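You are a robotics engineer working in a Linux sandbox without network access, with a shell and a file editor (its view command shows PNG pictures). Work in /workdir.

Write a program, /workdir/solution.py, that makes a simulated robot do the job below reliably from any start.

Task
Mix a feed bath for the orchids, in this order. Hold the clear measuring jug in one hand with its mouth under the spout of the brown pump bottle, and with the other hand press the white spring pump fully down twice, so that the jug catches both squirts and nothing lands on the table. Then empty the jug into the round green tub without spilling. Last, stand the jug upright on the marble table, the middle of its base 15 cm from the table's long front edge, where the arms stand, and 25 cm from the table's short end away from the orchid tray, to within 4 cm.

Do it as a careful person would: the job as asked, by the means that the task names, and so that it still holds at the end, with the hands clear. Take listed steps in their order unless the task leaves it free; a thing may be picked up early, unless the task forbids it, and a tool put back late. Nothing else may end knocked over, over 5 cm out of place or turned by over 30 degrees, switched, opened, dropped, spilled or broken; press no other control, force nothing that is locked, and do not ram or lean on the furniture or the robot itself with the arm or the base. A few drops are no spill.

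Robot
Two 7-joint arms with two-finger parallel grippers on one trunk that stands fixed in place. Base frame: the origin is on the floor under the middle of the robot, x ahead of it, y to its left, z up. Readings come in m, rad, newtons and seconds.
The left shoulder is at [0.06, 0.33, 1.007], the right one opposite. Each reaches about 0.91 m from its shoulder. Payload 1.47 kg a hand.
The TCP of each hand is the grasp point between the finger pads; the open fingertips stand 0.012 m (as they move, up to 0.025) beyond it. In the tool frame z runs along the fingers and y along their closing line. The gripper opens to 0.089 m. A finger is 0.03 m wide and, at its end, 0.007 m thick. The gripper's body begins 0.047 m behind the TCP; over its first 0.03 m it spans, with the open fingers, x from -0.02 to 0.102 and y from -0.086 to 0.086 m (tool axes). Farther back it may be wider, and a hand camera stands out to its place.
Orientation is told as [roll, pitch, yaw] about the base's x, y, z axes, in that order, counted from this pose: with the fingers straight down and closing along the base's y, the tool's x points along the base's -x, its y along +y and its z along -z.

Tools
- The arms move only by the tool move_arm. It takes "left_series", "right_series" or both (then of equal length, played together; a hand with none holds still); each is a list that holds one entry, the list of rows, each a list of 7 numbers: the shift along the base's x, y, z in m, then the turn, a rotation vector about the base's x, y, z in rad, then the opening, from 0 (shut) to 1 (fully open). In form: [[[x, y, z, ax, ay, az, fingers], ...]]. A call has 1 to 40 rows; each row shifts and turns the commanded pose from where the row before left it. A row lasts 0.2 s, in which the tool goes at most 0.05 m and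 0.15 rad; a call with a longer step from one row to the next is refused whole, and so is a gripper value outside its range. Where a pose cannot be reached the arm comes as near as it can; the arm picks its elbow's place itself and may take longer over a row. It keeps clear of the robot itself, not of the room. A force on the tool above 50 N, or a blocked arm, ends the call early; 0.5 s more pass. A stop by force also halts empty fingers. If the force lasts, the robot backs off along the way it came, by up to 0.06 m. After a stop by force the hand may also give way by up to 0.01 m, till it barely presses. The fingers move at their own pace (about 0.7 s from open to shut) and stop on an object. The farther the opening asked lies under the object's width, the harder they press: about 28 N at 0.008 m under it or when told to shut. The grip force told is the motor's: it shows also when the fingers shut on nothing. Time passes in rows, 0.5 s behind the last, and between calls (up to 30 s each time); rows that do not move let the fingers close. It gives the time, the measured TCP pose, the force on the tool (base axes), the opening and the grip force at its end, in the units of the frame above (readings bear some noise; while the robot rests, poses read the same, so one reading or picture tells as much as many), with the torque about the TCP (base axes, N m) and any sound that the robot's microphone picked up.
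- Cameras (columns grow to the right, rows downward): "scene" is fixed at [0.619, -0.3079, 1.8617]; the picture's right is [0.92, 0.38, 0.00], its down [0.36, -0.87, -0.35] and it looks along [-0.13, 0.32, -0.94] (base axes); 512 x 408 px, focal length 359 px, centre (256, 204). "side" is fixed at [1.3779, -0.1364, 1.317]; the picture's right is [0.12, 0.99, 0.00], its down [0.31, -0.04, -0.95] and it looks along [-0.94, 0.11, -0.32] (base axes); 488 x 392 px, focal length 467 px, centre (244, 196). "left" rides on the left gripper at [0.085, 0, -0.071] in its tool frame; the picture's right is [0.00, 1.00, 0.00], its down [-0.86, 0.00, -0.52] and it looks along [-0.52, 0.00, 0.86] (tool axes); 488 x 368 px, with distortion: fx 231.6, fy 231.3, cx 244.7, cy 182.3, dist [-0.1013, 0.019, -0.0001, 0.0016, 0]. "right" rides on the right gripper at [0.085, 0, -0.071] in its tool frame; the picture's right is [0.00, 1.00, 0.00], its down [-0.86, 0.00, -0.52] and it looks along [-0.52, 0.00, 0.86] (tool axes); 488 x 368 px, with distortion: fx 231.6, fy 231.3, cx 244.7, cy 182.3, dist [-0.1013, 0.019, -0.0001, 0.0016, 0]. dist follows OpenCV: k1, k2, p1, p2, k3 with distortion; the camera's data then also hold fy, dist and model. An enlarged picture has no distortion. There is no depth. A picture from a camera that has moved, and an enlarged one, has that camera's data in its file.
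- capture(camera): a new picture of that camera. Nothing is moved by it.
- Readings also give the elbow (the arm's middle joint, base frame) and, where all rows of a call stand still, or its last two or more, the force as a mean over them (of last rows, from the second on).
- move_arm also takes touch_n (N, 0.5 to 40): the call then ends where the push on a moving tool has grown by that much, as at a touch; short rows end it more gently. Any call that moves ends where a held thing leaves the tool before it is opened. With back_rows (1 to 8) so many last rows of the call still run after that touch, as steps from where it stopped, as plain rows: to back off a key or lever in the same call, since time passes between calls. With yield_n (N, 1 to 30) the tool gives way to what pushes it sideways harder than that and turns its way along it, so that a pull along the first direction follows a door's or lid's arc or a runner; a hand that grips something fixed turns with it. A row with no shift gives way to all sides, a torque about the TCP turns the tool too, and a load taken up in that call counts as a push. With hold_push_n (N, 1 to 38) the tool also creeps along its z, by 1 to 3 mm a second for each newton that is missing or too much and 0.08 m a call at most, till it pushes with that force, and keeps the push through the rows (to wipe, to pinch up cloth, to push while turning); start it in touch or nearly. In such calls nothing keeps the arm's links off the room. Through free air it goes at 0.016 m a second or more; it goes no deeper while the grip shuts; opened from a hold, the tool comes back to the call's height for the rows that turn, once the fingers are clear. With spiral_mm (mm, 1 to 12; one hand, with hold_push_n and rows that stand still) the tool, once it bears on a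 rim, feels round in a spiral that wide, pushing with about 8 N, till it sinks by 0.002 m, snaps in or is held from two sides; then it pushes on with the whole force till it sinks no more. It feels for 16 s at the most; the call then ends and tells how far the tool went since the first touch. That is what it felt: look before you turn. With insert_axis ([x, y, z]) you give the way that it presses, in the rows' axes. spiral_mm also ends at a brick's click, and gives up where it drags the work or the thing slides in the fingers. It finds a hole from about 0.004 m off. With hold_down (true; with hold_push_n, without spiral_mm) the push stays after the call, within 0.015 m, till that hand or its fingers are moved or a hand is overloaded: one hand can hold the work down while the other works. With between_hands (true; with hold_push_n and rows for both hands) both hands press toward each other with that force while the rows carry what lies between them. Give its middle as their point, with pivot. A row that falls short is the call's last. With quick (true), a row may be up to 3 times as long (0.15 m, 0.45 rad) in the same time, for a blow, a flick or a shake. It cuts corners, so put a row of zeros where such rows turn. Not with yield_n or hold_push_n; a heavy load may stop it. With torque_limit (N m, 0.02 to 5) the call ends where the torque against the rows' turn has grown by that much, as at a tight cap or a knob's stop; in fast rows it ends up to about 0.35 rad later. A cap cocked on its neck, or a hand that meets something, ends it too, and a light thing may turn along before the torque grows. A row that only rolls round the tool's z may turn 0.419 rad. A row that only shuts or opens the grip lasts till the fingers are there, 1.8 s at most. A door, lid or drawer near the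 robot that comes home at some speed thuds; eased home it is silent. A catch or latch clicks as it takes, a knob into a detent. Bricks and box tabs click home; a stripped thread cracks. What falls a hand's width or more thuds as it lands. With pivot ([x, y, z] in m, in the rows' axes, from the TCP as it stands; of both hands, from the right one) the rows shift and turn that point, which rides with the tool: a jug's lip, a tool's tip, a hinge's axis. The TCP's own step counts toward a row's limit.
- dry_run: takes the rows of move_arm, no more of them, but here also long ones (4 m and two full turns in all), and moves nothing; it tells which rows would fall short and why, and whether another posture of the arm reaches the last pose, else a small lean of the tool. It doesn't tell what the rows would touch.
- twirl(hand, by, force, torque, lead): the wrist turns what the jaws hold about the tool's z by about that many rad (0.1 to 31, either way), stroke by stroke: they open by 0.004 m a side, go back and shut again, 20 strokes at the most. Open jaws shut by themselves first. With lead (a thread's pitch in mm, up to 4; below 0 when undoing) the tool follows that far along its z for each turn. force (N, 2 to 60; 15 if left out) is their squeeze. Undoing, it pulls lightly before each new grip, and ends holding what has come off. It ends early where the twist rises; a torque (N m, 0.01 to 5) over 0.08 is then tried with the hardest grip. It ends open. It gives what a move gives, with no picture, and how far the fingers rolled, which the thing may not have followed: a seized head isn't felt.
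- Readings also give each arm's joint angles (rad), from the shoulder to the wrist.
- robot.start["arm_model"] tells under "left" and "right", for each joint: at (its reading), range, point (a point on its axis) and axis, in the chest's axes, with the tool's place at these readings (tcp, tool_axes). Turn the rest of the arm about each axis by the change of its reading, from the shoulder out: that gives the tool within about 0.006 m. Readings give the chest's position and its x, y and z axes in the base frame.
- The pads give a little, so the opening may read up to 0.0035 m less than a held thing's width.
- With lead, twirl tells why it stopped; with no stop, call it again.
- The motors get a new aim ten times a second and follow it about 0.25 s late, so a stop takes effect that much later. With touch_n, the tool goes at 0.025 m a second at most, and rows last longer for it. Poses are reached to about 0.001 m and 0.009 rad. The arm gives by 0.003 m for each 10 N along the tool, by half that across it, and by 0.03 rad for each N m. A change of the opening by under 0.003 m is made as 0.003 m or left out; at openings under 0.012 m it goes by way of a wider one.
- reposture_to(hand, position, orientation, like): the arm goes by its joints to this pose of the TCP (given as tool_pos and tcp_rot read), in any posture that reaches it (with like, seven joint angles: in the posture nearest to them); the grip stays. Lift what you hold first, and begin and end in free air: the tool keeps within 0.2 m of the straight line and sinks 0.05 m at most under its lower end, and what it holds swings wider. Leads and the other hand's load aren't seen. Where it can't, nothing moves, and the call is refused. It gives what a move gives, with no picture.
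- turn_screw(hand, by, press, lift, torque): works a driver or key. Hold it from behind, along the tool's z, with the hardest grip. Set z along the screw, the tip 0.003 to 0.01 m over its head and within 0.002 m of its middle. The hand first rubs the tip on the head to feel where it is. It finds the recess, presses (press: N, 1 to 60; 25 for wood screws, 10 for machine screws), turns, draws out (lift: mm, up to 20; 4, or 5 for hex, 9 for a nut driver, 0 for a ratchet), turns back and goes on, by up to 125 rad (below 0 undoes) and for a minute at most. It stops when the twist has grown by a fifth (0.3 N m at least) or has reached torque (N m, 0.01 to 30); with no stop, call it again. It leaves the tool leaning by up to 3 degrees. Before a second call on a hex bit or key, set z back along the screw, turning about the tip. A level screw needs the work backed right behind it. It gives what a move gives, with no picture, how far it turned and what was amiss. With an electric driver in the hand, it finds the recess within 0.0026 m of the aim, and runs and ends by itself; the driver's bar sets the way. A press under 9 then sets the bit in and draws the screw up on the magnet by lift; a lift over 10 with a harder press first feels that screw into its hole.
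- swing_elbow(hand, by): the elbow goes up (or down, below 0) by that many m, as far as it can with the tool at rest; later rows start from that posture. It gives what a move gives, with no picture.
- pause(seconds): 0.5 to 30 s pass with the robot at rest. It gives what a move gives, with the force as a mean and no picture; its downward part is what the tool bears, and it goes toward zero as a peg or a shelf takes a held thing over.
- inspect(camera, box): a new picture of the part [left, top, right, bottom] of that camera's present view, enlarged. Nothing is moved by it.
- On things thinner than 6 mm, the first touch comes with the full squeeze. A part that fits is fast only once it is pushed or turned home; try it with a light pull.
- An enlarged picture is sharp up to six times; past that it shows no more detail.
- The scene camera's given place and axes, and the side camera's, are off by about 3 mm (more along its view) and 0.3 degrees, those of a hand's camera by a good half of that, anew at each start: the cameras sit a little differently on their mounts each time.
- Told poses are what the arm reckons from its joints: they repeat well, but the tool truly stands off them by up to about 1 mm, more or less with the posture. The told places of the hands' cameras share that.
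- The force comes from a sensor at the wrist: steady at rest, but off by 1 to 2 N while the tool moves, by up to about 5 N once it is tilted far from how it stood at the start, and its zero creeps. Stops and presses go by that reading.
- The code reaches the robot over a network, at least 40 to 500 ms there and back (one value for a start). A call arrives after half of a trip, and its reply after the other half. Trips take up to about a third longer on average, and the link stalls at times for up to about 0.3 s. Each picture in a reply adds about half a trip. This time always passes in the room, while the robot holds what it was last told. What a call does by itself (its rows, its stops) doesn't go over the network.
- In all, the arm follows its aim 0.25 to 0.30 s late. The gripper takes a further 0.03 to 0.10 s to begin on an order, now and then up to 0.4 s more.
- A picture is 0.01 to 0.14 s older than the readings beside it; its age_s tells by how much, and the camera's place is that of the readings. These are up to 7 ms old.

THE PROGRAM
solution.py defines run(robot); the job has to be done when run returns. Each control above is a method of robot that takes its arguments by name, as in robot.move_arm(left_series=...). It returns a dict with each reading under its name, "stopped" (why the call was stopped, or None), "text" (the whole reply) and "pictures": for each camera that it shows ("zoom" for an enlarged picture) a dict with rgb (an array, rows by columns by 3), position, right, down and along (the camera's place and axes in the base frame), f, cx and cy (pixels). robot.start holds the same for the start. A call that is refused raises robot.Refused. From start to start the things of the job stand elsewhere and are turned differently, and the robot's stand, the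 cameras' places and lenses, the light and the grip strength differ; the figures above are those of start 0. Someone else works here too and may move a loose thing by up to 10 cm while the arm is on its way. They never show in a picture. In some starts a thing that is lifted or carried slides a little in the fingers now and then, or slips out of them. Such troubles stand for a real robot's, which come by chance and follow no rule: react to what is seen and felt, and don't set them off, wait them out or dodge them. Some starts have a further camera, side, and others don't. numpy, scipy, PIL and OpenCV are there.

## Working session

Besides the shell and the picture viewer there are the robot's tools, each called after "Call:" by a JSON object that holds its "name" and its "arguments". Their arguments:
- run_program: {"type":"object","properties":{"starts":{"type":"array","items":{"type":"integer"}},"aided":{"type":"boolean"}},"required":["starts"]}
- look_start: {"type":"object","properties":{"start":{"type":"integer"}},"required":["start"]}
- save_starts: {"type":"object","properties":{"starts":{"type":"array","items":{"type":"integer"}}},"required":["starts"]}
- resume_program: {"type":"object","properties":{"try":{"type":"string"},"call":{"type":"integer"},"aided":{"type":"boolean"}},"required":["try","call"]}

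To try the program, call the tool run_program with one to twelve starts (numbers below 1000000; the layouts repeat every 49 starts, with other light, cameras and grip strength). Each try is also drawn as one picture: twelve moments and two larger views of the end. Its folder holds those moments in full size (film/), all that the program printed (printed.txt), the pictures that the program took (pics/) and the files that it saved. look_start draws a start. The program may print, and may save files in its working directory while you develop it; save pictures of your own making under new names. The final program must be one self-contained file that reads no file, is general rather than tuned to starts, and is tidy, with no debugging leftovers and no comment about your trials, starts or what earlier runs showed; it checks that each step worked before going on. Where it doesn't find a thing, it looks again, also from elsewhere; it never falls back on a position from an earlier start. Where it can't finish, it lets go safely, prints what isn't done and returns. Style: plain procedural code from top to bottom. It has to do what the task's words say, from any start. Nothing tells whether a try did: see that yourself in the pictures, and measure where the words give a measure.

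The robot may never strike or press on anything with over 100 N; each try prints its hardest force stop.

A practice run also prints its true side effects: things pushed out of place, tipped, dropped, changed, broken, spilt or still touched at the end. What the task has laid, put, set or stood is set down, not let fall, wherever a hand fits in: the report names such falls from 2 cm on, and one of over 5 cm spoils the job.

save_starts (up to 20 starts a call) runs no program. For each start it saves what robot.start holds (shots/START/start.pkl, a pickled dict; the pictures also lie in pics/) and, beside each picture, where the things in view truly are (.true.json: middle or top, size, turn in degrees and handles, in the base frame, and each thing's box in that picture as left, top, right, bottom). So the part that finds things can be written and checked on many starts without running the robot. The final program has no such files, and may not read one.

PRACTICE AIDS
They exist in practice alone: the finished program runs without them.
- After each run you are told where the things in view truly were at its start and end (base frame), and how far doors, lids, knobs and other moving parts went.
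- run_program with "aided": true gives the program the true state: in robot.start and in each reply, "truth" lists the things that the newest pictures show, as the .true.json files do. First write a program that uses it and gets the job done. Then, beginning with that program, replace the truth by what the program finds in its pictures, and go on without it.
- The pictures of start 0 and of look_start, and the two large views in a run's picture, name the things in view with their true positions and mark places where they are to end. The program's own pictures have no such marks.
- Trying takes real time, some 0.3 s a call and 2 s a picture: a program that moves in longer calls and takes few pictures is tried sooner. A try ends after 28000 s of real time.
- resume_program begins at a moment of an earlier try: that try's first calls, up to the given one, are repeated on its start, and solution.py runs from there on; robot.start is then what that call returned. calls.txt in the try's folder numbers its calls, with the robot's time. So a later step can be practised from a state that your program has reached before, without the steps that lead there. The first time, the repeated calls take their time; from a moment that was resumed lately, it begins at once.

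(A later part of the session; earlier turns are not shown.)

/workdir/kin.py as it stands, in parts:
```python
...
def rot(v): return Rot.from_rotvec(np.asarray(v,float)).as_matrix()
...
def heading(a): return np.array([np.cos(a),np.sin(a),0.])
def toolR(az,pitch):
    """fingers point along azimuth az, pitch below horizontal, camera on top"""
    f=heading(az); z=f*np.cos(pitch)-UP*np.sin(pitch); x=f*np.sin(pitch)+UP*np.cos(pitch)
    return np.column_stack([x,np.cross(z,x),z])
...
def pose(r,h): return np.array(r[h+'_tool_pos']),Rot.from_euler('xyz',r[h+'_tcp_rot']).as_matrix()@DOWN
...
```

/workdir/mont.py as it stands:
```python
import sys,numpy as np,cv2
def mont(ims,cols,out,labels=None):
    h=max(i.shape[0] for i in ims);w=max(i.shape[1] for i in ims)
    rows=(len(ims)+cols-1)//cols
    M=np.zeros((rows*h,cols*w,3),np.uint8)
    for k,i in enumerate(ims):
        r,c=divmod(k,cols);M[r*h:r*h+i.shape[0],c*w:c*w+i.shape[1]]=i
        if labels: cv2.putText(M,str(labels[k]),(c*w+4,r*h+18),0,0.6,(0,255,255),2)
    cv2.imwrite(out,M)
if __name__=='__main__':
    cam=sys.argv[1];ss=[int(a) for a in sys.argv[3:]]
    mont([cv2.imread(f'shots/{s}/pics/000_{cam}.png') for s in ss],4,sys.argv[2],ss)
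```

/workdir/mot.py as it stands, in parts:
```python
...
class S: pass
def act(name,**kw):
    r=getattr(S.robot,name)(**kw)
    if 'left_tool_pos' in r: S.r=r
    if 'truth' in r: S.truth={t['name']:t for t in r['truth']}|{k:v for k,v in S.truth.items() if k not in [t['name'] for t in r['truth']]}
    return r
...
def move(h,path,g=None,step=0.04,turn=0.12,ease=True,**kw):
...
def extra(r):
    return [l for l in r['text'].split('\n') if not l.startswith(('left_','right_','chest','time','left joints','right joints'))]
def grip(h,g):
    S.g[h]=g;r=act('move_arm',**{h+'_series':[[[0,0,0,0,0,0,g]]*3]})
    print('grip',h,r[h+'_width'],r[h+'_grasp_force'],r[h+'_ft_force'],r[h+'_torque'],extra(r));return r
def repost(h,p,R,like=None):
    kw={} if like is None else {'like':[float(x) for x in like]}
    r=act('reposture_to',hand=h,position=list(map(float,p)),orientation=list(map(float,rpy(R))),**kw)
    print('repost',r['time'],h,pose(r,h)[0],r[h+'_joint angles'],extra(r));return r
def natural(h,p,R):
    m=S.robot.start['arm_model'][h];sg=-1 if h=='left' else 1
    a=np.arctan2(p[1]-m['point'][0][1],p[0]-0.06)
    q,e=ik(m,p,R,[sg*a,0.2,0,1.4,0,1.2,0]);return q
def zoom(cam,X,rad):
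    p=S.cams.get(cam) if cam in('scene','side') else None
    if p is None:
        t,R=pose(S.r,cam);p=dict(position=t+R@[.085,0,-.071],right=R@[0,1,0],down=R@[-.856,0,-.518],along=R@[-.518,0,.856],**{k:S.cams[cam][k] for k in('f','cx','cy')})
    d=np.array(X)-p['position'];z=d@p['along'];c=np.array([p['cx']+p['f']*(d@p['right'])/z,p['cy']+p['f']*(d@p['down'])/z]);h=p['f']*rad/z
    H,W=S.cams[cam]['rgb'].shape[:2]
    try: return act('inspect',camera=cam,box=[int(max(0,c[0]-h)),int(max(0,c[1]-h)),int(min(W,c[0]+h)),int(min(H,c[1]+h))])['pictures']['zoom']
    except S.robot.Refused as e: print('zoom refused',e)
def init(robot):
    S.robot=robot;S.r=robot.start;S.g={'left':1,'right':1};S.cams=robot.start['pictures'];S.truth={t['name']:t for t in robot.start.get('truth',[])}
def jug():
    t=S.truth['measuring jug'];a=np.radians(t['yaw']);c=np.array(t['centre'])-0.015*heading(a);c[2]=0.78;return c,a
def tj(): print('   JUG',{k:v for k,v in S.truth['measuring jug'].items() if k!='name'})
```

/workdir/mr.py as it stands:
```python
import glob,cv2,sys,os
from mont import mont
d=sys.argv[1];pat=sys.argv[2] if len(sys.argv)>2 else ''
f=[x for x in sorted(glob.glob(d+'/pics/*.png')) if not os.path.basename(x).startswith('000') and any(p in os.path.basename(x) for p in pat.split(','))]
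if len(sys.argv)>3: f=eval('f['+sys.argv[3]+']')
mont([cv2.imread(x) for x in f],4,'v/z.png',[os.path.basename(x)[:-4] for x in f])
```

Call:
{"name": "run_program", "arguments": {"starts": [35], "aided": true}}

```text
start 35: the program ran to its end; ended at 43 s after 22 calls; force stops 0; side effects: jug is still touched; picture: runs/007_start35/film.png
truly, at the start (base frame, m): measuring jug middle [0.553, -0.015, 0.852], turned -134.0 degrees; feed pump middle [0.715, -0.05, 0.974], slid to -0.0 (shut 0.0, open 0.013); soaking tub middle [0.626, 0.444, 0.831], turned -5.0 degrees; marble table front strip top [0.615, 0.14, 0.78], turned -90.0 degrees
truly, at the end (base frame, m): measuring jug middle [0.555, -0.02, 0.866], turned -133.0 degrees; feed pump middle [0.715, -0.05, 0.974], slid to -0.0 (shut 0.0, open 0.013); soaking tub middle [0.626, 0.444, 0.831], turned -5.0 degrees; marble table front strip top [0.615, 0.14, 0.78], turned -90.0 degrees; orchid feed bottle middle [0.73, -0.05, 0.861], turned -90.0 degrees
truly, parts that move: feed pump slides from 0 (shut) to 13 (open) mm: -0 at the start, -0 to -0 on the way, -0 at the end
repost 3.7 right [ 0.3711 -0.2789  1.1741] [0.552, -0.885, -0.227, 2.269, -0.211, 1.307, 0.075] []
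repost 7.4 left [0.4162 0.0036 1.0338] [0.901, -0.353, -0.145, 2.78, 0.063, -0.339, -0.103] []
t=8.9 left p=[0.4177 0.0035 0.9338] err=0.0011,0.004 q=[0.974, 0.031, -0.281, 2.824, -0.103, -0.761, 0.045] F=[-0.4, -0.3, -0.2] T=[0.01, -0.04, 0.07] w=0.0304 gf=0.0 []
t=10.8 right p=[ 0.3714 -0.1285  1.1238] err=0.0004,0.004 q=[0.609, -0.689, 0.031, 2.337, -0.134, 1.082, 0.377] F=[-0.5, -0.5, 0.3] T=[0.06, -0.06, 0.03] w=0.0889 gf=0.1 []
   JUG {'centre': [0.553, -0.015, 0.852], 'size': [0.173, 0.12, 0.145], 'yaw': -134.0, 'tilt': 0, 'foot_top_z': [0.78, 0.925], 'handles': [[0.497, -0.073, 0.86]]}
t=12.7 left p=[ 0.4604 -0.0391  0.8986] err=0.0006,0.004 q=[0.946, 0.311, -0.255, 2.599, -0.134, -0.813, 0.127] F=[-0.3, -0.2, -0.1] T=[0.0, -0.04, 0.05] w=0.0308 gf=0.0 []
t=14.8 left p=[ 0.4908 -0.0693  0.8746] err=0.0010,0.010 q=[0.939, 0.475, -0.232, 2.433, -0.103, -0.812, 0.141] F=[-1.5, -0.1, -0.2] T=[0.0, -0.1, 0.13] w=0.0308 gf=0.0 []
   JUG {'centre': [0.558, -0.017, 0.852], 'size': [0.173, 0.12, 0.145], 'yaw': -132.0, 'tilt': 0, 'foot_top_z': [0.78, 0.925], 'handles': [[0.504, -0.076, 0.86]]}
grip left 0.0101 27.2 [1.4, 1.4, 0.6] [0.34, -0.43, 0.03] []
   JUG {'centre': [0.556, -0.019, 0.853], 'size': [0.173, 0.12, 0.145], 'yaw': -132.0, 'tilt': 0, 'foot_top_z': [0.78, 0.925], 'handles': [[0.502, -0.078, 0.86]]}
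t=19.1 left p=[ 0.4903 -0.0692  0.893 ] err=0.0015,0.026 q=[0.901, 0.41, -0.216, 2.443, -0.166, -0.764, 0.183] F=[0.0, -0.1, -4.2] T=[-0.23, 0.28, 0.0] w=0.0101 gf=27.8 []
[0.07, -0.23, -4.15] [-0.23, 0.28, 0.01]
   JUG {'centre': [0.555, -0.02, 0.866], 'size': [0.173, 0.12, 0.145], 'yaw': -133.0, 'tilt': 3, 'foot_top_z': [0.788, 0.944], 'handles': [[0.5, -0.079, 0.878]]}
[0.08, -0.27, -4.06] [-0.23, 0.28, 0.01]
   JUG {'centre': [0.555, -0.02, 0.866], 'size': [0.173, 0.12, 0.145], 'yaw': -133.0, 'tilt': 4, 'foot_top_z': [0.788, 0.944], 'handles': [[0.5, -0.079, 0.878]]}
```

```bash
cd /workdir; python3 mr.py runs/007_start35
```

```text
(no output)
```

View /workdir/v/z.png

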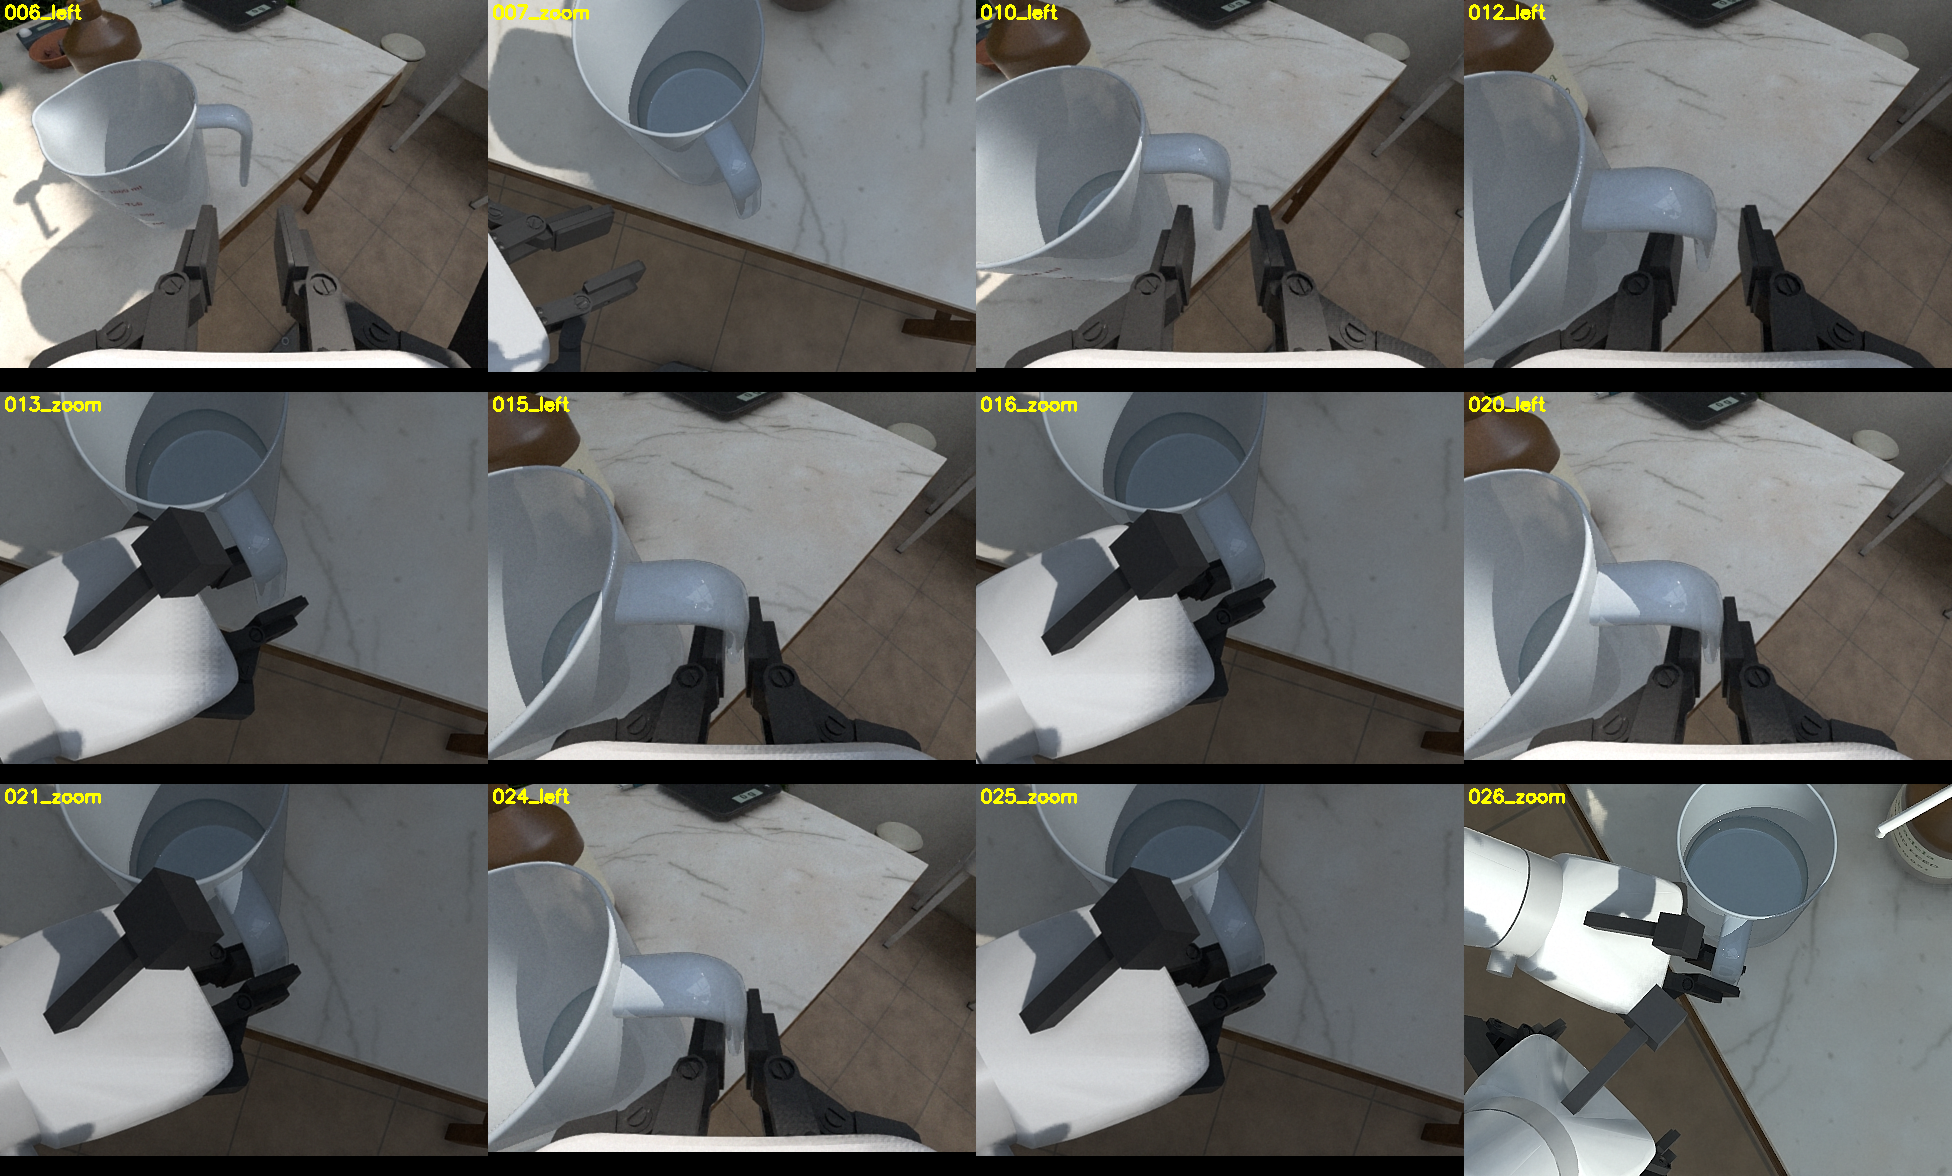

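```bash
cd /workdir; cat > e3.py <<'E'
def jugR(a,tilt=0): return rot([0,0,a])@rot([0,-tilt,0])
GR=rot([0,np.radians(3),0])@toolR(np.pi/2,np.radians(30)); GP=np.array([0.0965,0,0.088])-0.011*GR[:,2]
def tool(c,J): return c+J@GP,J@GR
def tp(): print('   PUMP',S.truth['feed pump']['now'])
def run(robot):
    init(robot)
    c,a=jug()
    G,R=tool(c,jugR(a))
    head=np.array(S.truth['feed pump']['handles'][0]);tub=np.array(S.truth['soaking tub']['centre'])
    m=S.truth['marble table front strip']['top'];goal=np.array([m[0]+0.015,m[1]-0.4,0.78])
    Rp=toolR(np.radians(35),np.radians(62));P=head-Rp@[-0.014,0,0.024]
    repost('right',P+[-0.1,-0.15,0.15],Rp,natural('right',P,Rp))
    p=G-0.12*R[:,2]
    repost('left',p+[0,0,0.1],R,natural('left',p+[0,0,0.1],R))
    move('left',[(p,R)],g=0.31)
    act('capture',camera='left');tj()
    c,a=jug();G,R=tool(c,jugR(a))
    move('left',[(G-0.05*R[:,2],R)])
    move('left',[(G,R)],step=0.015)
    act('capture',camera='left');tj()
    grip('left',0)
    act('capture',camera='left');tj()
    move('left',[(G+[0,0,0.015],R)],step=0.008)
    act('pause',seconds=1);print(S.r['left_mean force'],S.r['left_torque'])
    act('capture',camera='left');tj()
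    c2=np.array([head[0]-0.113,head[1],0.792]);a2=np.radians(-130)
    move('left',[tool(c2,jugR(a2))],step=0.02)
    act('pause',seconds=1);print(S.r['left_mean force'],S.r['left_torque'])
    move('right',[(P+[0,0,0.08],Rp)],g=0)
    act('capture',camera='right');act('capture',camera='left');tj()
    move('right',[(P+[0,0,0.012],Rp)])
    act('capture',camera='right')
    for k in range(2):
        move('right',[(P+[0,0,-0.005],Rp)],ease=False,step=0.002,touch_n=2)
        act('capture',camera='right');tp()
        if k==0:
            for i in range(7):
                r=act('move_arm',right_series=[[[0,0,-0.003,0,0,0,0]]],touch_n=25)
                print(r['right_tool_pos'],r['right_ft_force'],r['stopped'],extra(r));act('capture',camera='left');tp()
                if r['right_ft_force'][2]>30 or r['stopped']:break
        else:
            move('right',[(P+[0,0,-0.03],Rp)],ease=False,step=0.003,touch_n=28)
            act('capture',camera='left');tp()
        move('right',[(P+[0,0,0.012],Rp)],step=0.01)
        act('pause',seconds=1.5);print(S.r['left_mean force'],S.r['left_torque'])
        act('capture',camera='left');tp()
    move('right',[(P+[0,0,0.1],Rp),(P+[-0.25,-0.4,0.2],Rp)])
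    ap=np.radians(-110);d=-heading(ap);LIP=np.array([-0.071,0,0.145])
    def pour(th,s,h):
        J=jugR(ap,np.radians(th));lip=np.array([tub[0],tub[1],h])+s*d
        return tool(lip-J@LIP,J)
    move('left',[tool(c2+[-0.04,0,0.005],jugR(a2)),pour(0,-0.115,0.945)],step=0.03)
    act('pause',seconds=1);print(S.r['left_mean force'],S.r['left_torque'])
    act('capture',camera='left');act('capture',camera='scene')
    for th,s,h in((20,-0.09,0.955),(45,-0.045,0.955),(60,-0.035,0.94),(70,-0.03,0.93),(80,-0.03,0.92),(90,-0.025,0.91),(100,-0.02,0.905),(112,-0.02,0.905)):
        move('left',[pour(th,s,h)],turn=0.05)
        act('capture',camera='left');tj()
    zoom('side',tub+[0,0,0.1],0.25);zoom('scene',tub+[0,0,0.1],0.25)
    act('pause',seconds=2);print(S.r['left_mean force'],S.r['left_torque'])
    move('left',[pour(*x) for x in((90,-0.025,0.91),(70,-0.03,0.93),(45,-0.045,0.955),(20,-0.09,0.955),(0,-0.115,0.945))],ease=False,turn=0.08)
    act('pause',seconds=1);print(S.r['left_mean force'],S.r['left_torque'])
    act('capture',camera='left');tj()
    ag=np.radians(-160)
    move('left',[tool(c2+[-0.04,0,0.008],jugR(a2)),tool(goal+[0,0,0.02],jugR(ag))],step=0.03)
    move('left',[tool(goal+[0,0,-0.005],jugR(ag))],step=0.002,ease=False,touch_n=3)
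    grip('left',0.31)
    G,R=pose(S.r,'left')
    move('left',[(G-0.1*R[:,2],R),(G-0.1*R[:,2]+[0,0,0.15],R)])
    act('capture',camera='left');tj()
E
cat kin.py mot.py e3.py > solution.py
```

```text
(no output)
```

Call:
{"name": "run_program", "arguments": {"starts": [35], "aided": true}}

```text
start 35: the program ran to its end; ended at 108 s after 77 calls; force stops 0; side effects: none; picture: runs/008_start35/film.png
truly, at the start (base frame, m): measuring jug middle [0.553, -0.015, 0.852], turned -134.0 degrees; feed pump middle [0.715, -0.05, 0.974], slid to -0.0 (shut 0.0, open 0.013); soaking tub middle [0.626, 0.444, 0.831], turned -5.0 degrees; marble table front strip top [0.615, 0.14, 0.78], turned -90.0 degrees
truly, at the end (base frame, m): measuring jug middle [0.617, -0.27, 0.852], turned -160.0 degrees; feed pump middle [0.715, -0.05, 0.974], slid to -0.0 (shut 0.0, open 0.013); soaking tub middle [0.626, 0.444, 0.831], turned -5.0 degrees; marble table front strip top [0.615, 0.14, 0.78], turned -90.0 degrees; orchid feed bottle middle [0.73, -0.05, 0.861], turned -90.0 degrees
truly, parts that move: feed pump slides from 0 (shut) to 13 (open) mm: -0 at the start, -0 to 13 on the way, -0 at the end; kitchen scale tare button slides from 0 (shut) to 2 (open) mm: -0 at the start, -0 to -0 on the way, -0 at the end; plant mister trigger turns from 0 (shut) to 20 (open) degrees: -0 at the start, -0 to -0 on the way, -0 at the end; light meter key slides from 0 (shut) to 2 (open) mm: -0 at the start, -0 to -0 on the way, -0 at the end; long orchid leaf turns from -60 (shut) to 70 (open) degrees: -0 at the start, -0 to -0 on the way, -0 at the end; long orchid leaf turns from -60 (shut) to 70 (open) degrees: -0 at the start, -0 to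 -0 on the way, -0 at the end; long orchid leaf turns from -60 (shut) to 70 (open) degrees: 0 at the start, 0 to 0 on the way, 0 at the end; long orchid leaf turns from -60 (shut) to 70 (open) degrees: 0 at the start, 0 to 0 on the way, 0 at the end
.588, 0.327, 1.073]]}
t=77.8 left p=[0.5908 0.3746 1.078 ] err=0.0008,0.004 q=[-0.429, 0.572, -0.182, 1.827, -1.435, -1.546, 2.279] F=[0.0, 0.0, -1.6] T=[0.07, 0.02, 0.01] w=0.0101 gf=27.8 []
   JUG {'centre': [0.596, 0.352, 0.997], 'size': [0.173, 0.12, 0.145], 'yaw': -59.0, 'tilt': 89, 'foot_top_z': [0.909, 1.085], 'handles': [[0.6, 0.357, 1.077]]}
t=80.0 left p=[0.6028 0.4087 1.0784] err=0.0009,0.002 q=[-0.649, 0.686, 0.051, 1.688, -1.484, -1.529, 2.44] F=[0.0, -0.1, -1.9] T=[0.04, -0.03, 0.02] w=0.0101 gf=27.7 []
   JUG {'centre': [0.604, 0.373, 1.002], 'size': [0.173, 0.12, 0.145], 'yaw': 64.0, 'tilt': 99, 'foot_top_z': [0.904, 1.1], 'handles': [[0.612, 0.392, 1.08]]}
t=82.4 left p=[0.6151 0.4425 1.0805] err=0.0007,0.005 q=[-0.831, 0.827, 0.274, 1.536, -1.548, -1.487, 2.646] F=[0.1, -0.2, -2.0] T=[0.05, -0.05, 0.01] w=0.0101 gf=28.0 []
   JUG {'centre': [0.611, 0.393, 1.012], 'size': [0.173, 0.12, 0.145], 'yaw': 66.0, 'tilt': 111, 'foot_top_z': [0.904, 1.121], 'handles': [[0.625, 0.426, 1.085]]}
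[0.08, -0.26, -1.93] [0.05, -0.05, 0.01]
t=92.2 left p=[0.5208 0.1823 0.8928] err=0.0011,0.005 q=[-0.183, 0.251, 0.511, 2.803, 0.065, -0.934, -0.206] F=[0.0, 0.7, -1.3] T=[-0.15, 0.08, -0.07] w=0.0101 gf=28.4 []
[0.03, 0.2, -1.78] [-0.14, 0.06, -0.01]
   JUG {'centre': [0.562, 0.253, 0.873], 'size': [0.173, 0.12, 0.145], 'yaw': -109.0, 'tilt': 1, 'foot_top_z': [0.8, 0.947], 'handles': [[0.535, 0.177, 0.88]]}
t=100.0 left p=[ 0.5356 -0.2842  0.8932] err=0.0004,0.005 q=[0.361, 0.949, 0.712, 1.623, 0.028, -0.234, -0.745] F=[-0.3, -0.5, -1.9] T=[-0.03, 0.11, 0.05] w=0.0101 gf=27.4 []
STOP stopped in row 13 (left hand): the force on the tool changed by as much as was asked; the commanded pose now lies on the row's line, as far along as the tool got
t=103.4 left p=[ 0.5351 -0.2849  0.872 ] err=0.0037,0.008 q=[0.365, 1.004, 0.712, 1.614, 0.0, -0.278, -0.759] F=[0.0, -0.7, 0.0] T=[0.0, 0.06, 0.0] w=0.0101 gf=27.7 ["stopped in row 13 (left hand): the force on the tool changed by as much as was asked; the commanded pose now lies on the row's line, as far along as the tool got"]
grip left 0.0273 0.0 [0.0, -0.3, -0.3] [-0.01, -0.01, 0.02] []
t=107.7 left p=[ 0.5026 -0.2039  1.0725] err=0.0010,0.003 q=[-0.131, 0.482, 1.103, 1.941, -0.002, -0.024, -0.565] F=[0.2, -0.4, -0.4] T=[-0.02, 0.0, 0.01] w=0.0273 gf=0.1 []
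   JUG {'centre': [0.617, -0.27, 0.852], 'size': [0.173, 0.12, 0.145], 'yaw': -160.0, 'tilt': 0, 'foot_top_z': [0.78, 0.925], 'handles': [[0.542, -0.298, 0.86]]}
```

```bash
cd /workdir; sed -e "s/'size': \[0.173, 0.12, 0.145\], //" -e 's/; the commanded pose now lies on the row.s line, as far along as the tool got//g' -e 's/the force on the tool changed by as much as was asked/TOUCH/g' runs/008_start35/printed.txt | cut -c1-230 | head -64 | grep -v "^STOP" | sed -e "s/, 'handles.*//"; python3 mr.py runs/008_start35 "" "5:25"
```

```text
repost 3.0 right [ 0.6312 -0.1997  1.162 ] [0.342, 0.04, -0.195, 1.607, 0.251, 1.063, -0.538] []
repost 6.7 left [0.4122 0.0028 1.0336] [0.668, -0.358, 0.068, 2.789, -0.047, -0.34, 0.003] []
t=8.2 left p=[0.4126 0.0031 0.9332] err=0.0005,0.002 q=[0.609, 0.028, 0.155, 2.836, 0.038, -0.77, -0.079] F=[0.1, 0.2, -0.1] T=[-0.03, 0.0, 0.0] w=0.0277 gf=0.0 []
   JUG {'centre': [0.553, -0.015, 0.852], 'yaw': -134.0, 'tilt': 0, 'foot_top_z': [0.78, 0.925]
t=9.8 left p=[ 0.457  -0.0385  0.8987] err=0.0006,0.003 q=[0.621, 0.298, 0.152, 2.613, 0.065, -0.812, -0.129] F=[-0.3, -0.2, -0.4] T=[-0.02, -0.05, 0.05] w=0.0277 gf=0.1 []
t=11.7 left p=[ 0.4898 -0.067   0.8727] err=0.0009,0.004 q=[0.634, 0.466, 0.141, 2.442, 0.073, -0.81, -0.154] F=[-1.9, 0.3, 0.2] T=[0.01, -0.12, 0.14] w=0.0277 gf=0.1 []
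   JUG {'centre': [0.556, -0.016, 0.852], 'yaw': -133.0, 'tilt': 0, 'foot_top_z': [0.78, 0.925]
grip left 0.0101 27.5 [0.3, 0.3, -0.3] [-0.07, 0.04, 0.07] []
   JUG {'centre': [0.555, -0.017, 0.853], 'yaw': -133.0, 'tilt': 0, 'foot_top_z': [0.78, 0.926]
t=15.1 left p=[ 0.4884 -0.0677  0.8887] err=0.0011,0.005 q=[0.63, 0.414, 0.147, 2.456, 0.073, -0.775, -0.147] F=[-0.2, -0.3, -4.1] T=[-0.22, 0.28, 0.04] w=0.0101 gf=27.9 []
[-0.13, -0.22, -4.21] [-0.27, 0.24, 0.02]
   JUG {'centre': [0.554, -0.018, 0.869], 'yaw': -133.0, 'tilt': 0, 'foot_top_z': [0.796, 0.942]
t=19.0 left p=[ 0.5481 -0.1179  0.886 ] err=0.0008,0.009 q=[0.735, 0.578, 0.091, 2.147, 0.25, -0.653, -0.239] F=[-0.2, 0.2, -4.2] T=[-0.28, 0.23, 0.0] w=0.0101 gf=28.0 []
[-0.38, 0.03, -4.08] [-0.25, 0.26, 0.04]
t=23.0 right p=[ 0.731  -0.0496  1.0913] err=0.0015,0.004 q=[0.438, 0.559, -0.117, 1.098, 0.213, 1.023, -0.326] F=[-0.2, -0.6, 0.0] T=[0.08, -0.03, 0.03] w=0.0 gf=22.9 []
   JUG {'centre': [0.61, -0.064, 0.866], 'yaw': -129.0, 'tilt': 1, 'foot_top_z': [0.792, 0.941]
t=24.9 right p=[ 0.7303 -0.049   1.0259] err=0.0013,0.003 q=[0.442, 0.545, -0.101, 1.307, 0.227, 0.827, -0.358] F=[-0.3, -0.8, 0.3] T=[0.09, -0.03, 0.03] w=0.0 gf=22.4 []
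t=28.1 right p=[ 0.7316 -0.0491  1.0125] err=0.0048,0.002 q=[0.44, 0.553, -0.096, 1.333, 0.23, 0.794, -0.363] F=[-0.3, -0.5, 1.6] T=[0.06, -0.04, 0.02] w=0.0 gf=22.1 ["stopped in row 10 (right hand): TOUCH"]
   PUMP 0.0013
[0.7313, -0.0493, 1.0109] [-1.0, -0.5, 3.1] None []
   PUMP 0.0027
[0.7313, -0.0493, 1.0097] [-1.7, -0.6, 4.3] None []
   PUMP 0.0041
[0.7314, -0.0494, 1.0081] [-2.1, -1.0, 5.4] None []
   PUMP 0.0055
[0.7314, -0.0494, 1.0067] [-2.5, -1.0, 6.9] None []
   PUMP 0.007
[0.7314, -0.0493, 1.0049] [-3.2, -1.2, 8.4] None []
   PUMP 0.0085
[0.7314, -0.0493, 1.0034] [-4.0, -1.4, 9.5] None []
   PUMP 0.0103
[0.7316, -0.0492, 1.0017] [-4.0, -1.5, 11.2] None []
   PUMP 0.0118
t=38.3 right p=[ 0.7308 -0.0496  1.0135] err=0.0113,0.009 q=[0.436, 0.555, -0.094, 1.323, 0.225, 0.808, -0.358] F=[-0.7, -0.2, 0.6] T=[0.03, -0.05, 0.0] w=0.0 gf=22.0 []
[-0.35, -0.04, -4.08] [-0.23, 0.28, 0.05]
   PUMP -0.0
t=42.4 right p=[ 0.731  -0.0495  1.0122] err=0.0044,0.006 q=[0.435, 0.553, -0.091, 1.33, 0.225, 0.799, -0.36] F=[-0.4, -0.1, 1.9] T=[0.04, -0.07, 0.01] w=0.0 gf=22.3 ["stopped in row 4 (right hand): TOUCH"]
   PUMP 0.0016
t=45.4 right p=[ 0.7308 -0.0499  1.0004] err=0.0176,0.020 q=[0.433, 0.545, -0.082, 1.391, 0.236, 0.724, -0.375] F=[-5.5, -1.9, 17.6] T=[-0.01, 0.13, 0.02] w=0.0 gf=21.4 []
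   PUMP 0.013
t=47.3 right p=[ 0.7311 -0.0495  1.0096] err=0.0152,0.007 q=[0.435, 0.557, -0.089, 1.332, 0.22, 0.796, -0.354] F=[-0.3, -0.3, 3.9] T=[0.07, 0.0, 0.03] w=0.0 gf=21.9 []
[-0.32, -0.03, -4.12] [-0.26, 0.25, 0.05]
   PUMP 0.0041
t=55.1 right p=[ 0.4805 -0.4493  1.2106] err=0.0022,0.008 q=[0.105, -0.332, -0.468, 1.768, 0.253, 1.398, -0.986] F=[-0.5, -0.2, 0.0] T=[0.03, -0.06, -0.01] w=0.0 gf=22.7 []
t=59.4 left p=[0.5199 0.1822 0.893 ] err=0.0009,0.004 q=[0.379, 0.215, -0.075, 2.808, -0.021, -0.925, -0.04] F=[-0.1, 0.2, -4.0] T=[-0.34, 0.18, 0.0] w=0.0101 gf=28.4 []
[-0.08, 0.15, -4.22] [-0.33, 0.18, 0.01]
t=64.6 left p=[0.526  0.1976 0.9646] err=0.0008,0.005 q=[0.136, -0.009, -0.19, 2.73, -0.782, -0.74, 0.672] F=[-0.1, -0.1, -4.3] T=[-0.27, 0.12, 0.02] w=0.0101 gf=28.5 []
   JUG {'centre': [0.562, 0.259, 0.918], 'yaw': -109.0, 'tilt': 20, 'foot_top_z': [0.821, 1.016]
t=68.5 left p=[0.549  0.2595 1.0369] err=0.0006,0.006 q=[-0.04, 0.106, -0.346, 2.353, -1.44, -1.005, 1.557] F=[-0.3, -0.1, -4.2] T=[-0.14, 0.12, 0.01] w=0.0101 gf=28.0 []
   JUG {'centre': [0.575, 0.296, 0.966], 'yaw': -108.0, 'tilt': 44, 'foot_top_z': [0.853, 1.079]
t=71.2 left p=[0.5612 0.2948 1.0597] err=0.0012,0.004 q=[-0.124, 0.257, -0.367, 2.176, -1.482, -1.243, 1.824] F=[-0.1, -0.3, -4.3] T=[-0.05, 0.05, 0.05] w=0.0101 gf=27.9 []
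   JUG {'centre': [0.581, 0.312, 0.98], 'yaw': -108.0, 'tilt': 60, 'foot_top_z': [0.867, 1.092]
t=73.4 left p=[0.5707 0.3194 1.0709] err=0.0009,0.006 q=[-0.187, 0.363, -0.361, 2.058, -1.47, -1.381, 1.979] F=[0.4, -0.3, -4.0] T=[-0.02, 0.02, 0.0] w=0.0101 gf=28.1 []
   JUG {'centre': [0.586, 0.324, 0.988], 'yaw': -108.0, 'tilt': 69, 'foot_top_z': [0.88, 1.095]
t=75.5 left p=[0.5794 0.344  1.0761] err=0.0002,0.004 q=[-0.25, 0.464, -0.342, 1.953, -1.44, -1.494, 2.138] F=[-0.4, 0.0, -2.4] T=[0.06, 0.02, 0.05] w=0.0101 gf=28.2 []
   JUG {'centre': [0.589, 0.335, 0.993], 'yaw': -103.0, 'tilt': 79, 'foot_top_z': [0.893, 1.093]
t=77.8 left p=[0.5908 0.3746 1.078 ] err=0.0008,0.004 q=[-0.429, 0.572, -0.182, 1.827, -1.435, -1.546, 2.279] F=[0.0, 0.0, -1.6] T=[0.07, 0.02, 0.01] w=0.0101 gf=27.8 []
   JUG {'centre': [0.596, 0.352, 0.997], 'yaw': -59.0, 'tilt': 89, 'foot_top_z': [0.909, 1.085]
t=80.0 left p=[0.6028 0.4087 1.0784] err=0.0009,0.002 q=[-0.649, 0.686, 0.051, 1.688, -1.484, -1.529, 2.44] F=[0.0, -0.1, -1.9] T=[0.04, -0.03, 0.02] w=0.0101 gf=27.7 []
   JUG {'centre': [0.604, 0.373, 1.002], 'yaw': 64.0, 'tilt': 99, 'foot_top_z': [0.904, 1.1]
t=82.4 left p=[0.6151 0.4425 1.0805] err=0.0007,0.005 q=[-0.831, 0.827, 0.274, 1.536, -1.548, -1.487, 2.646] F=[0.1, -0.2, -2.0] T=[0.05, -0.05, 0.01] w=0.0101 gf=28.0 []
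   JUG {'centre': [0.611, 0.393, 1.012], 'yaw': 66.0, 'tilt': 111, 'foot_top_z': [0.904, 1.121]
```

View /workdir/runs/008_start35/film.png

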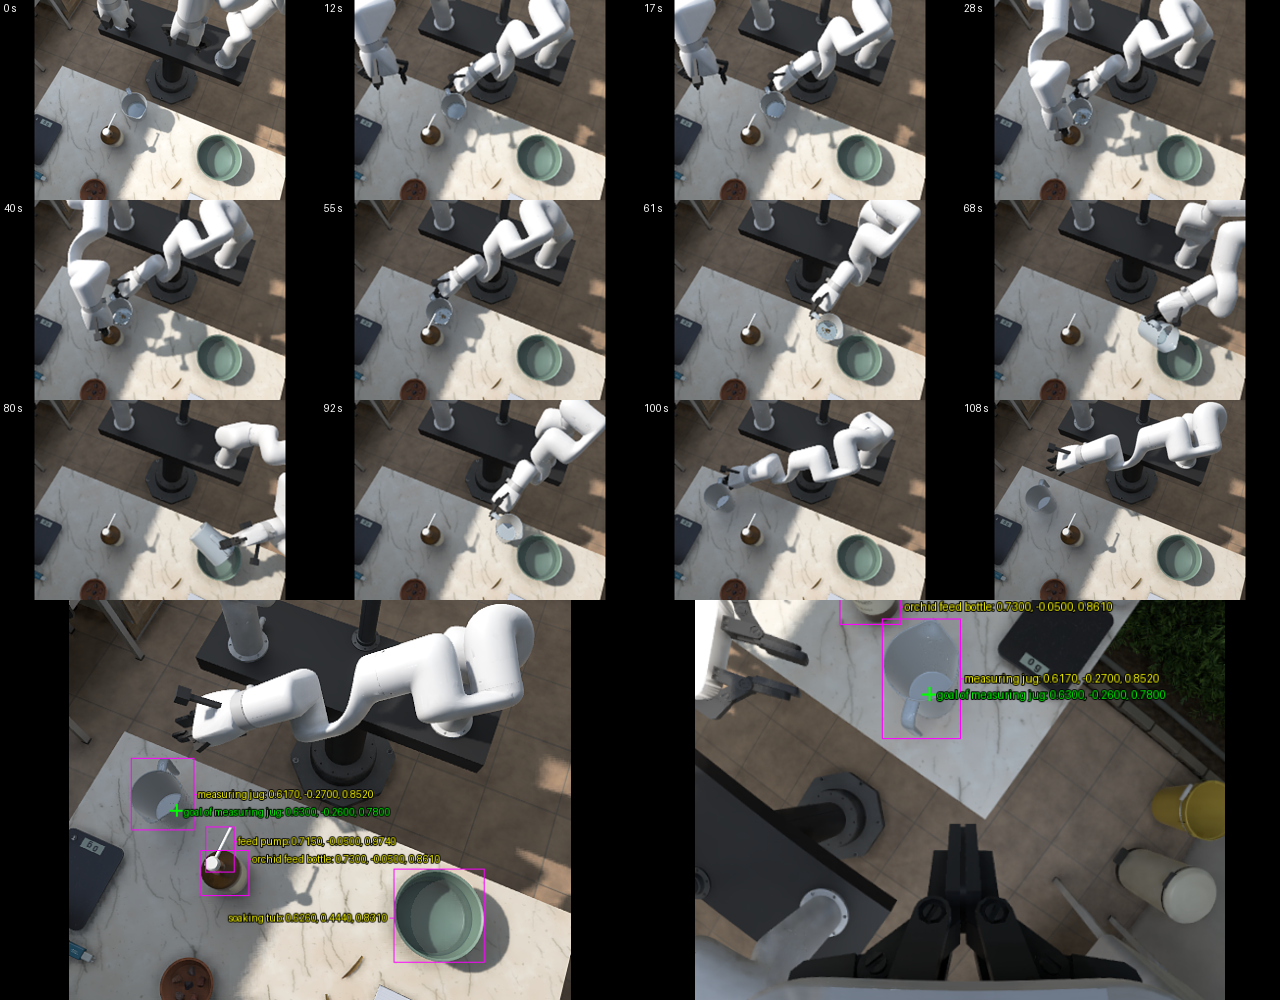

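```bash
cd /workdir; ls runs/008_start35/pics | grep png | tr '\n' ' '; python3 - <<'E'
import glob,cv2,os
from mont import mont
f=sorted(glob.glob('runs/008_start35/pics/*.png'))[4:]
f=[f[i] for i in (4,5,7,11,17,19,24,25,26,27,30,31)]
mont([cv2.imread(x) for x in f],4,'v/z.png',[os.path.basename(x)[:-4] for x in f])
E
```

```text
000_left.png 000_right.png 000_scene.png 000_side.png 005_left.png 008_left.png 011_left.png 014_left.png 020_right.png 021_left.png 023_right.png 026_right.png 028_left.png 030_left.png 032_left.png 034_left.png 037_left.png 039_left.png 041_left.png 045_left.png 047_right.png 049_left.png 053_left.png 059_left.png 060_scene.png 062_left.png 065_left.png 067_left.png 069_left.png 072_left.png 074_left.png 077_left.png 079_left.png 080_zoom.png 081_zoom.png 087_left.png 094_left.png 
```

View /workdir/v/z.png

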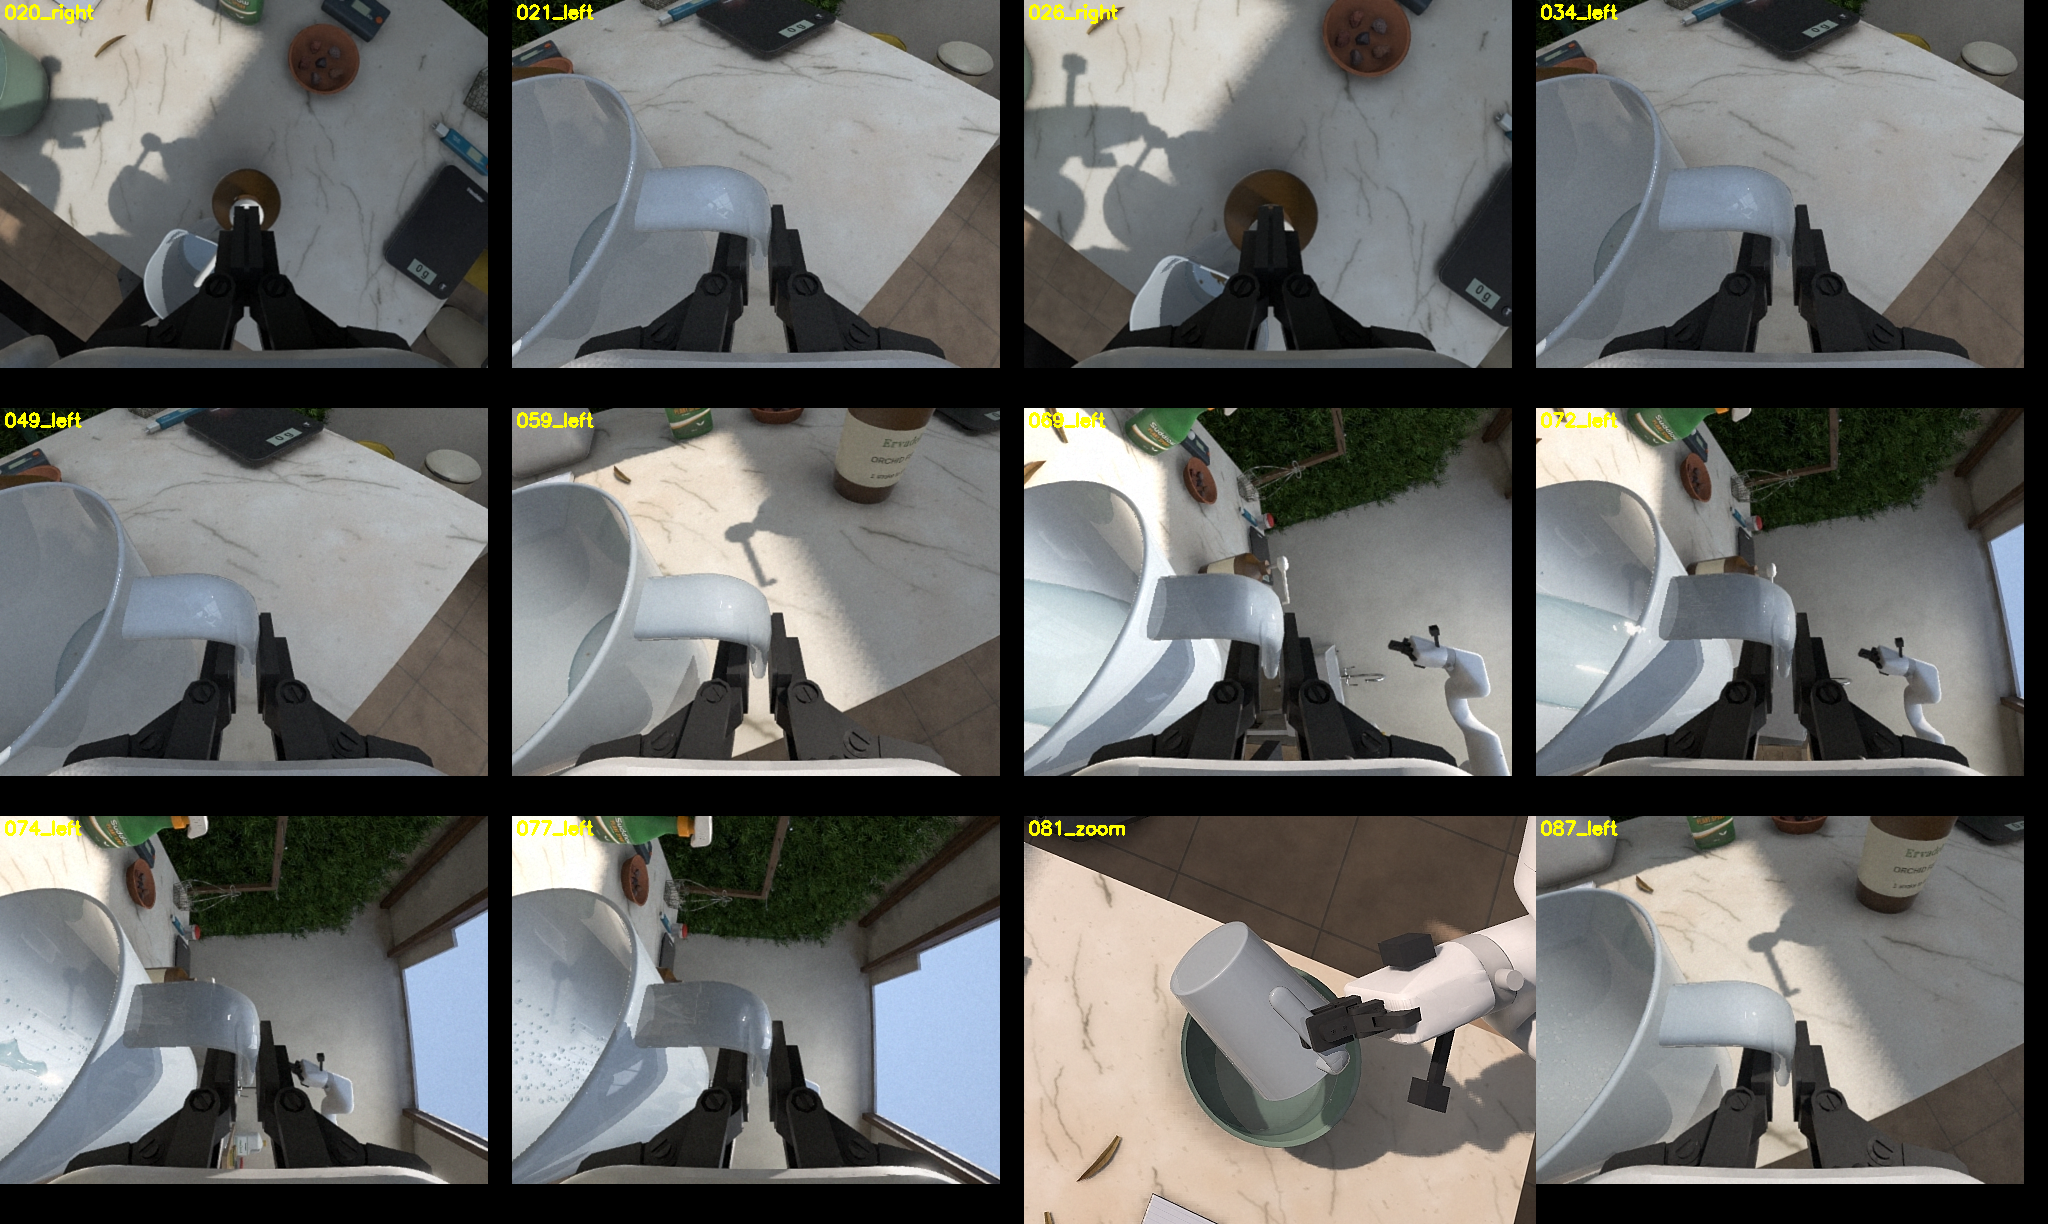

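```bash
cd /workdir; cat > e4.py <<'E'
def run(robot):
    import json,io,contextlib
    init(robot)
    with contextlib.redirect_stdout(io.StringIO()):
        for h,y,az in(('left',0.22,-0.1),('right',-0.27,0.05)):
            R=toolR(az,np.radians(52));p=np.array([0.40,y,1.21]);repost(h,p,R,natural(h,p,R))
    for c in('left','right','scene'): act('capture',camera=c)
    json.dump(S.truth,open('truth.json','w'))
E
cat kin.py mot.py e4.py > solution.py
```

```text
(no output)
```

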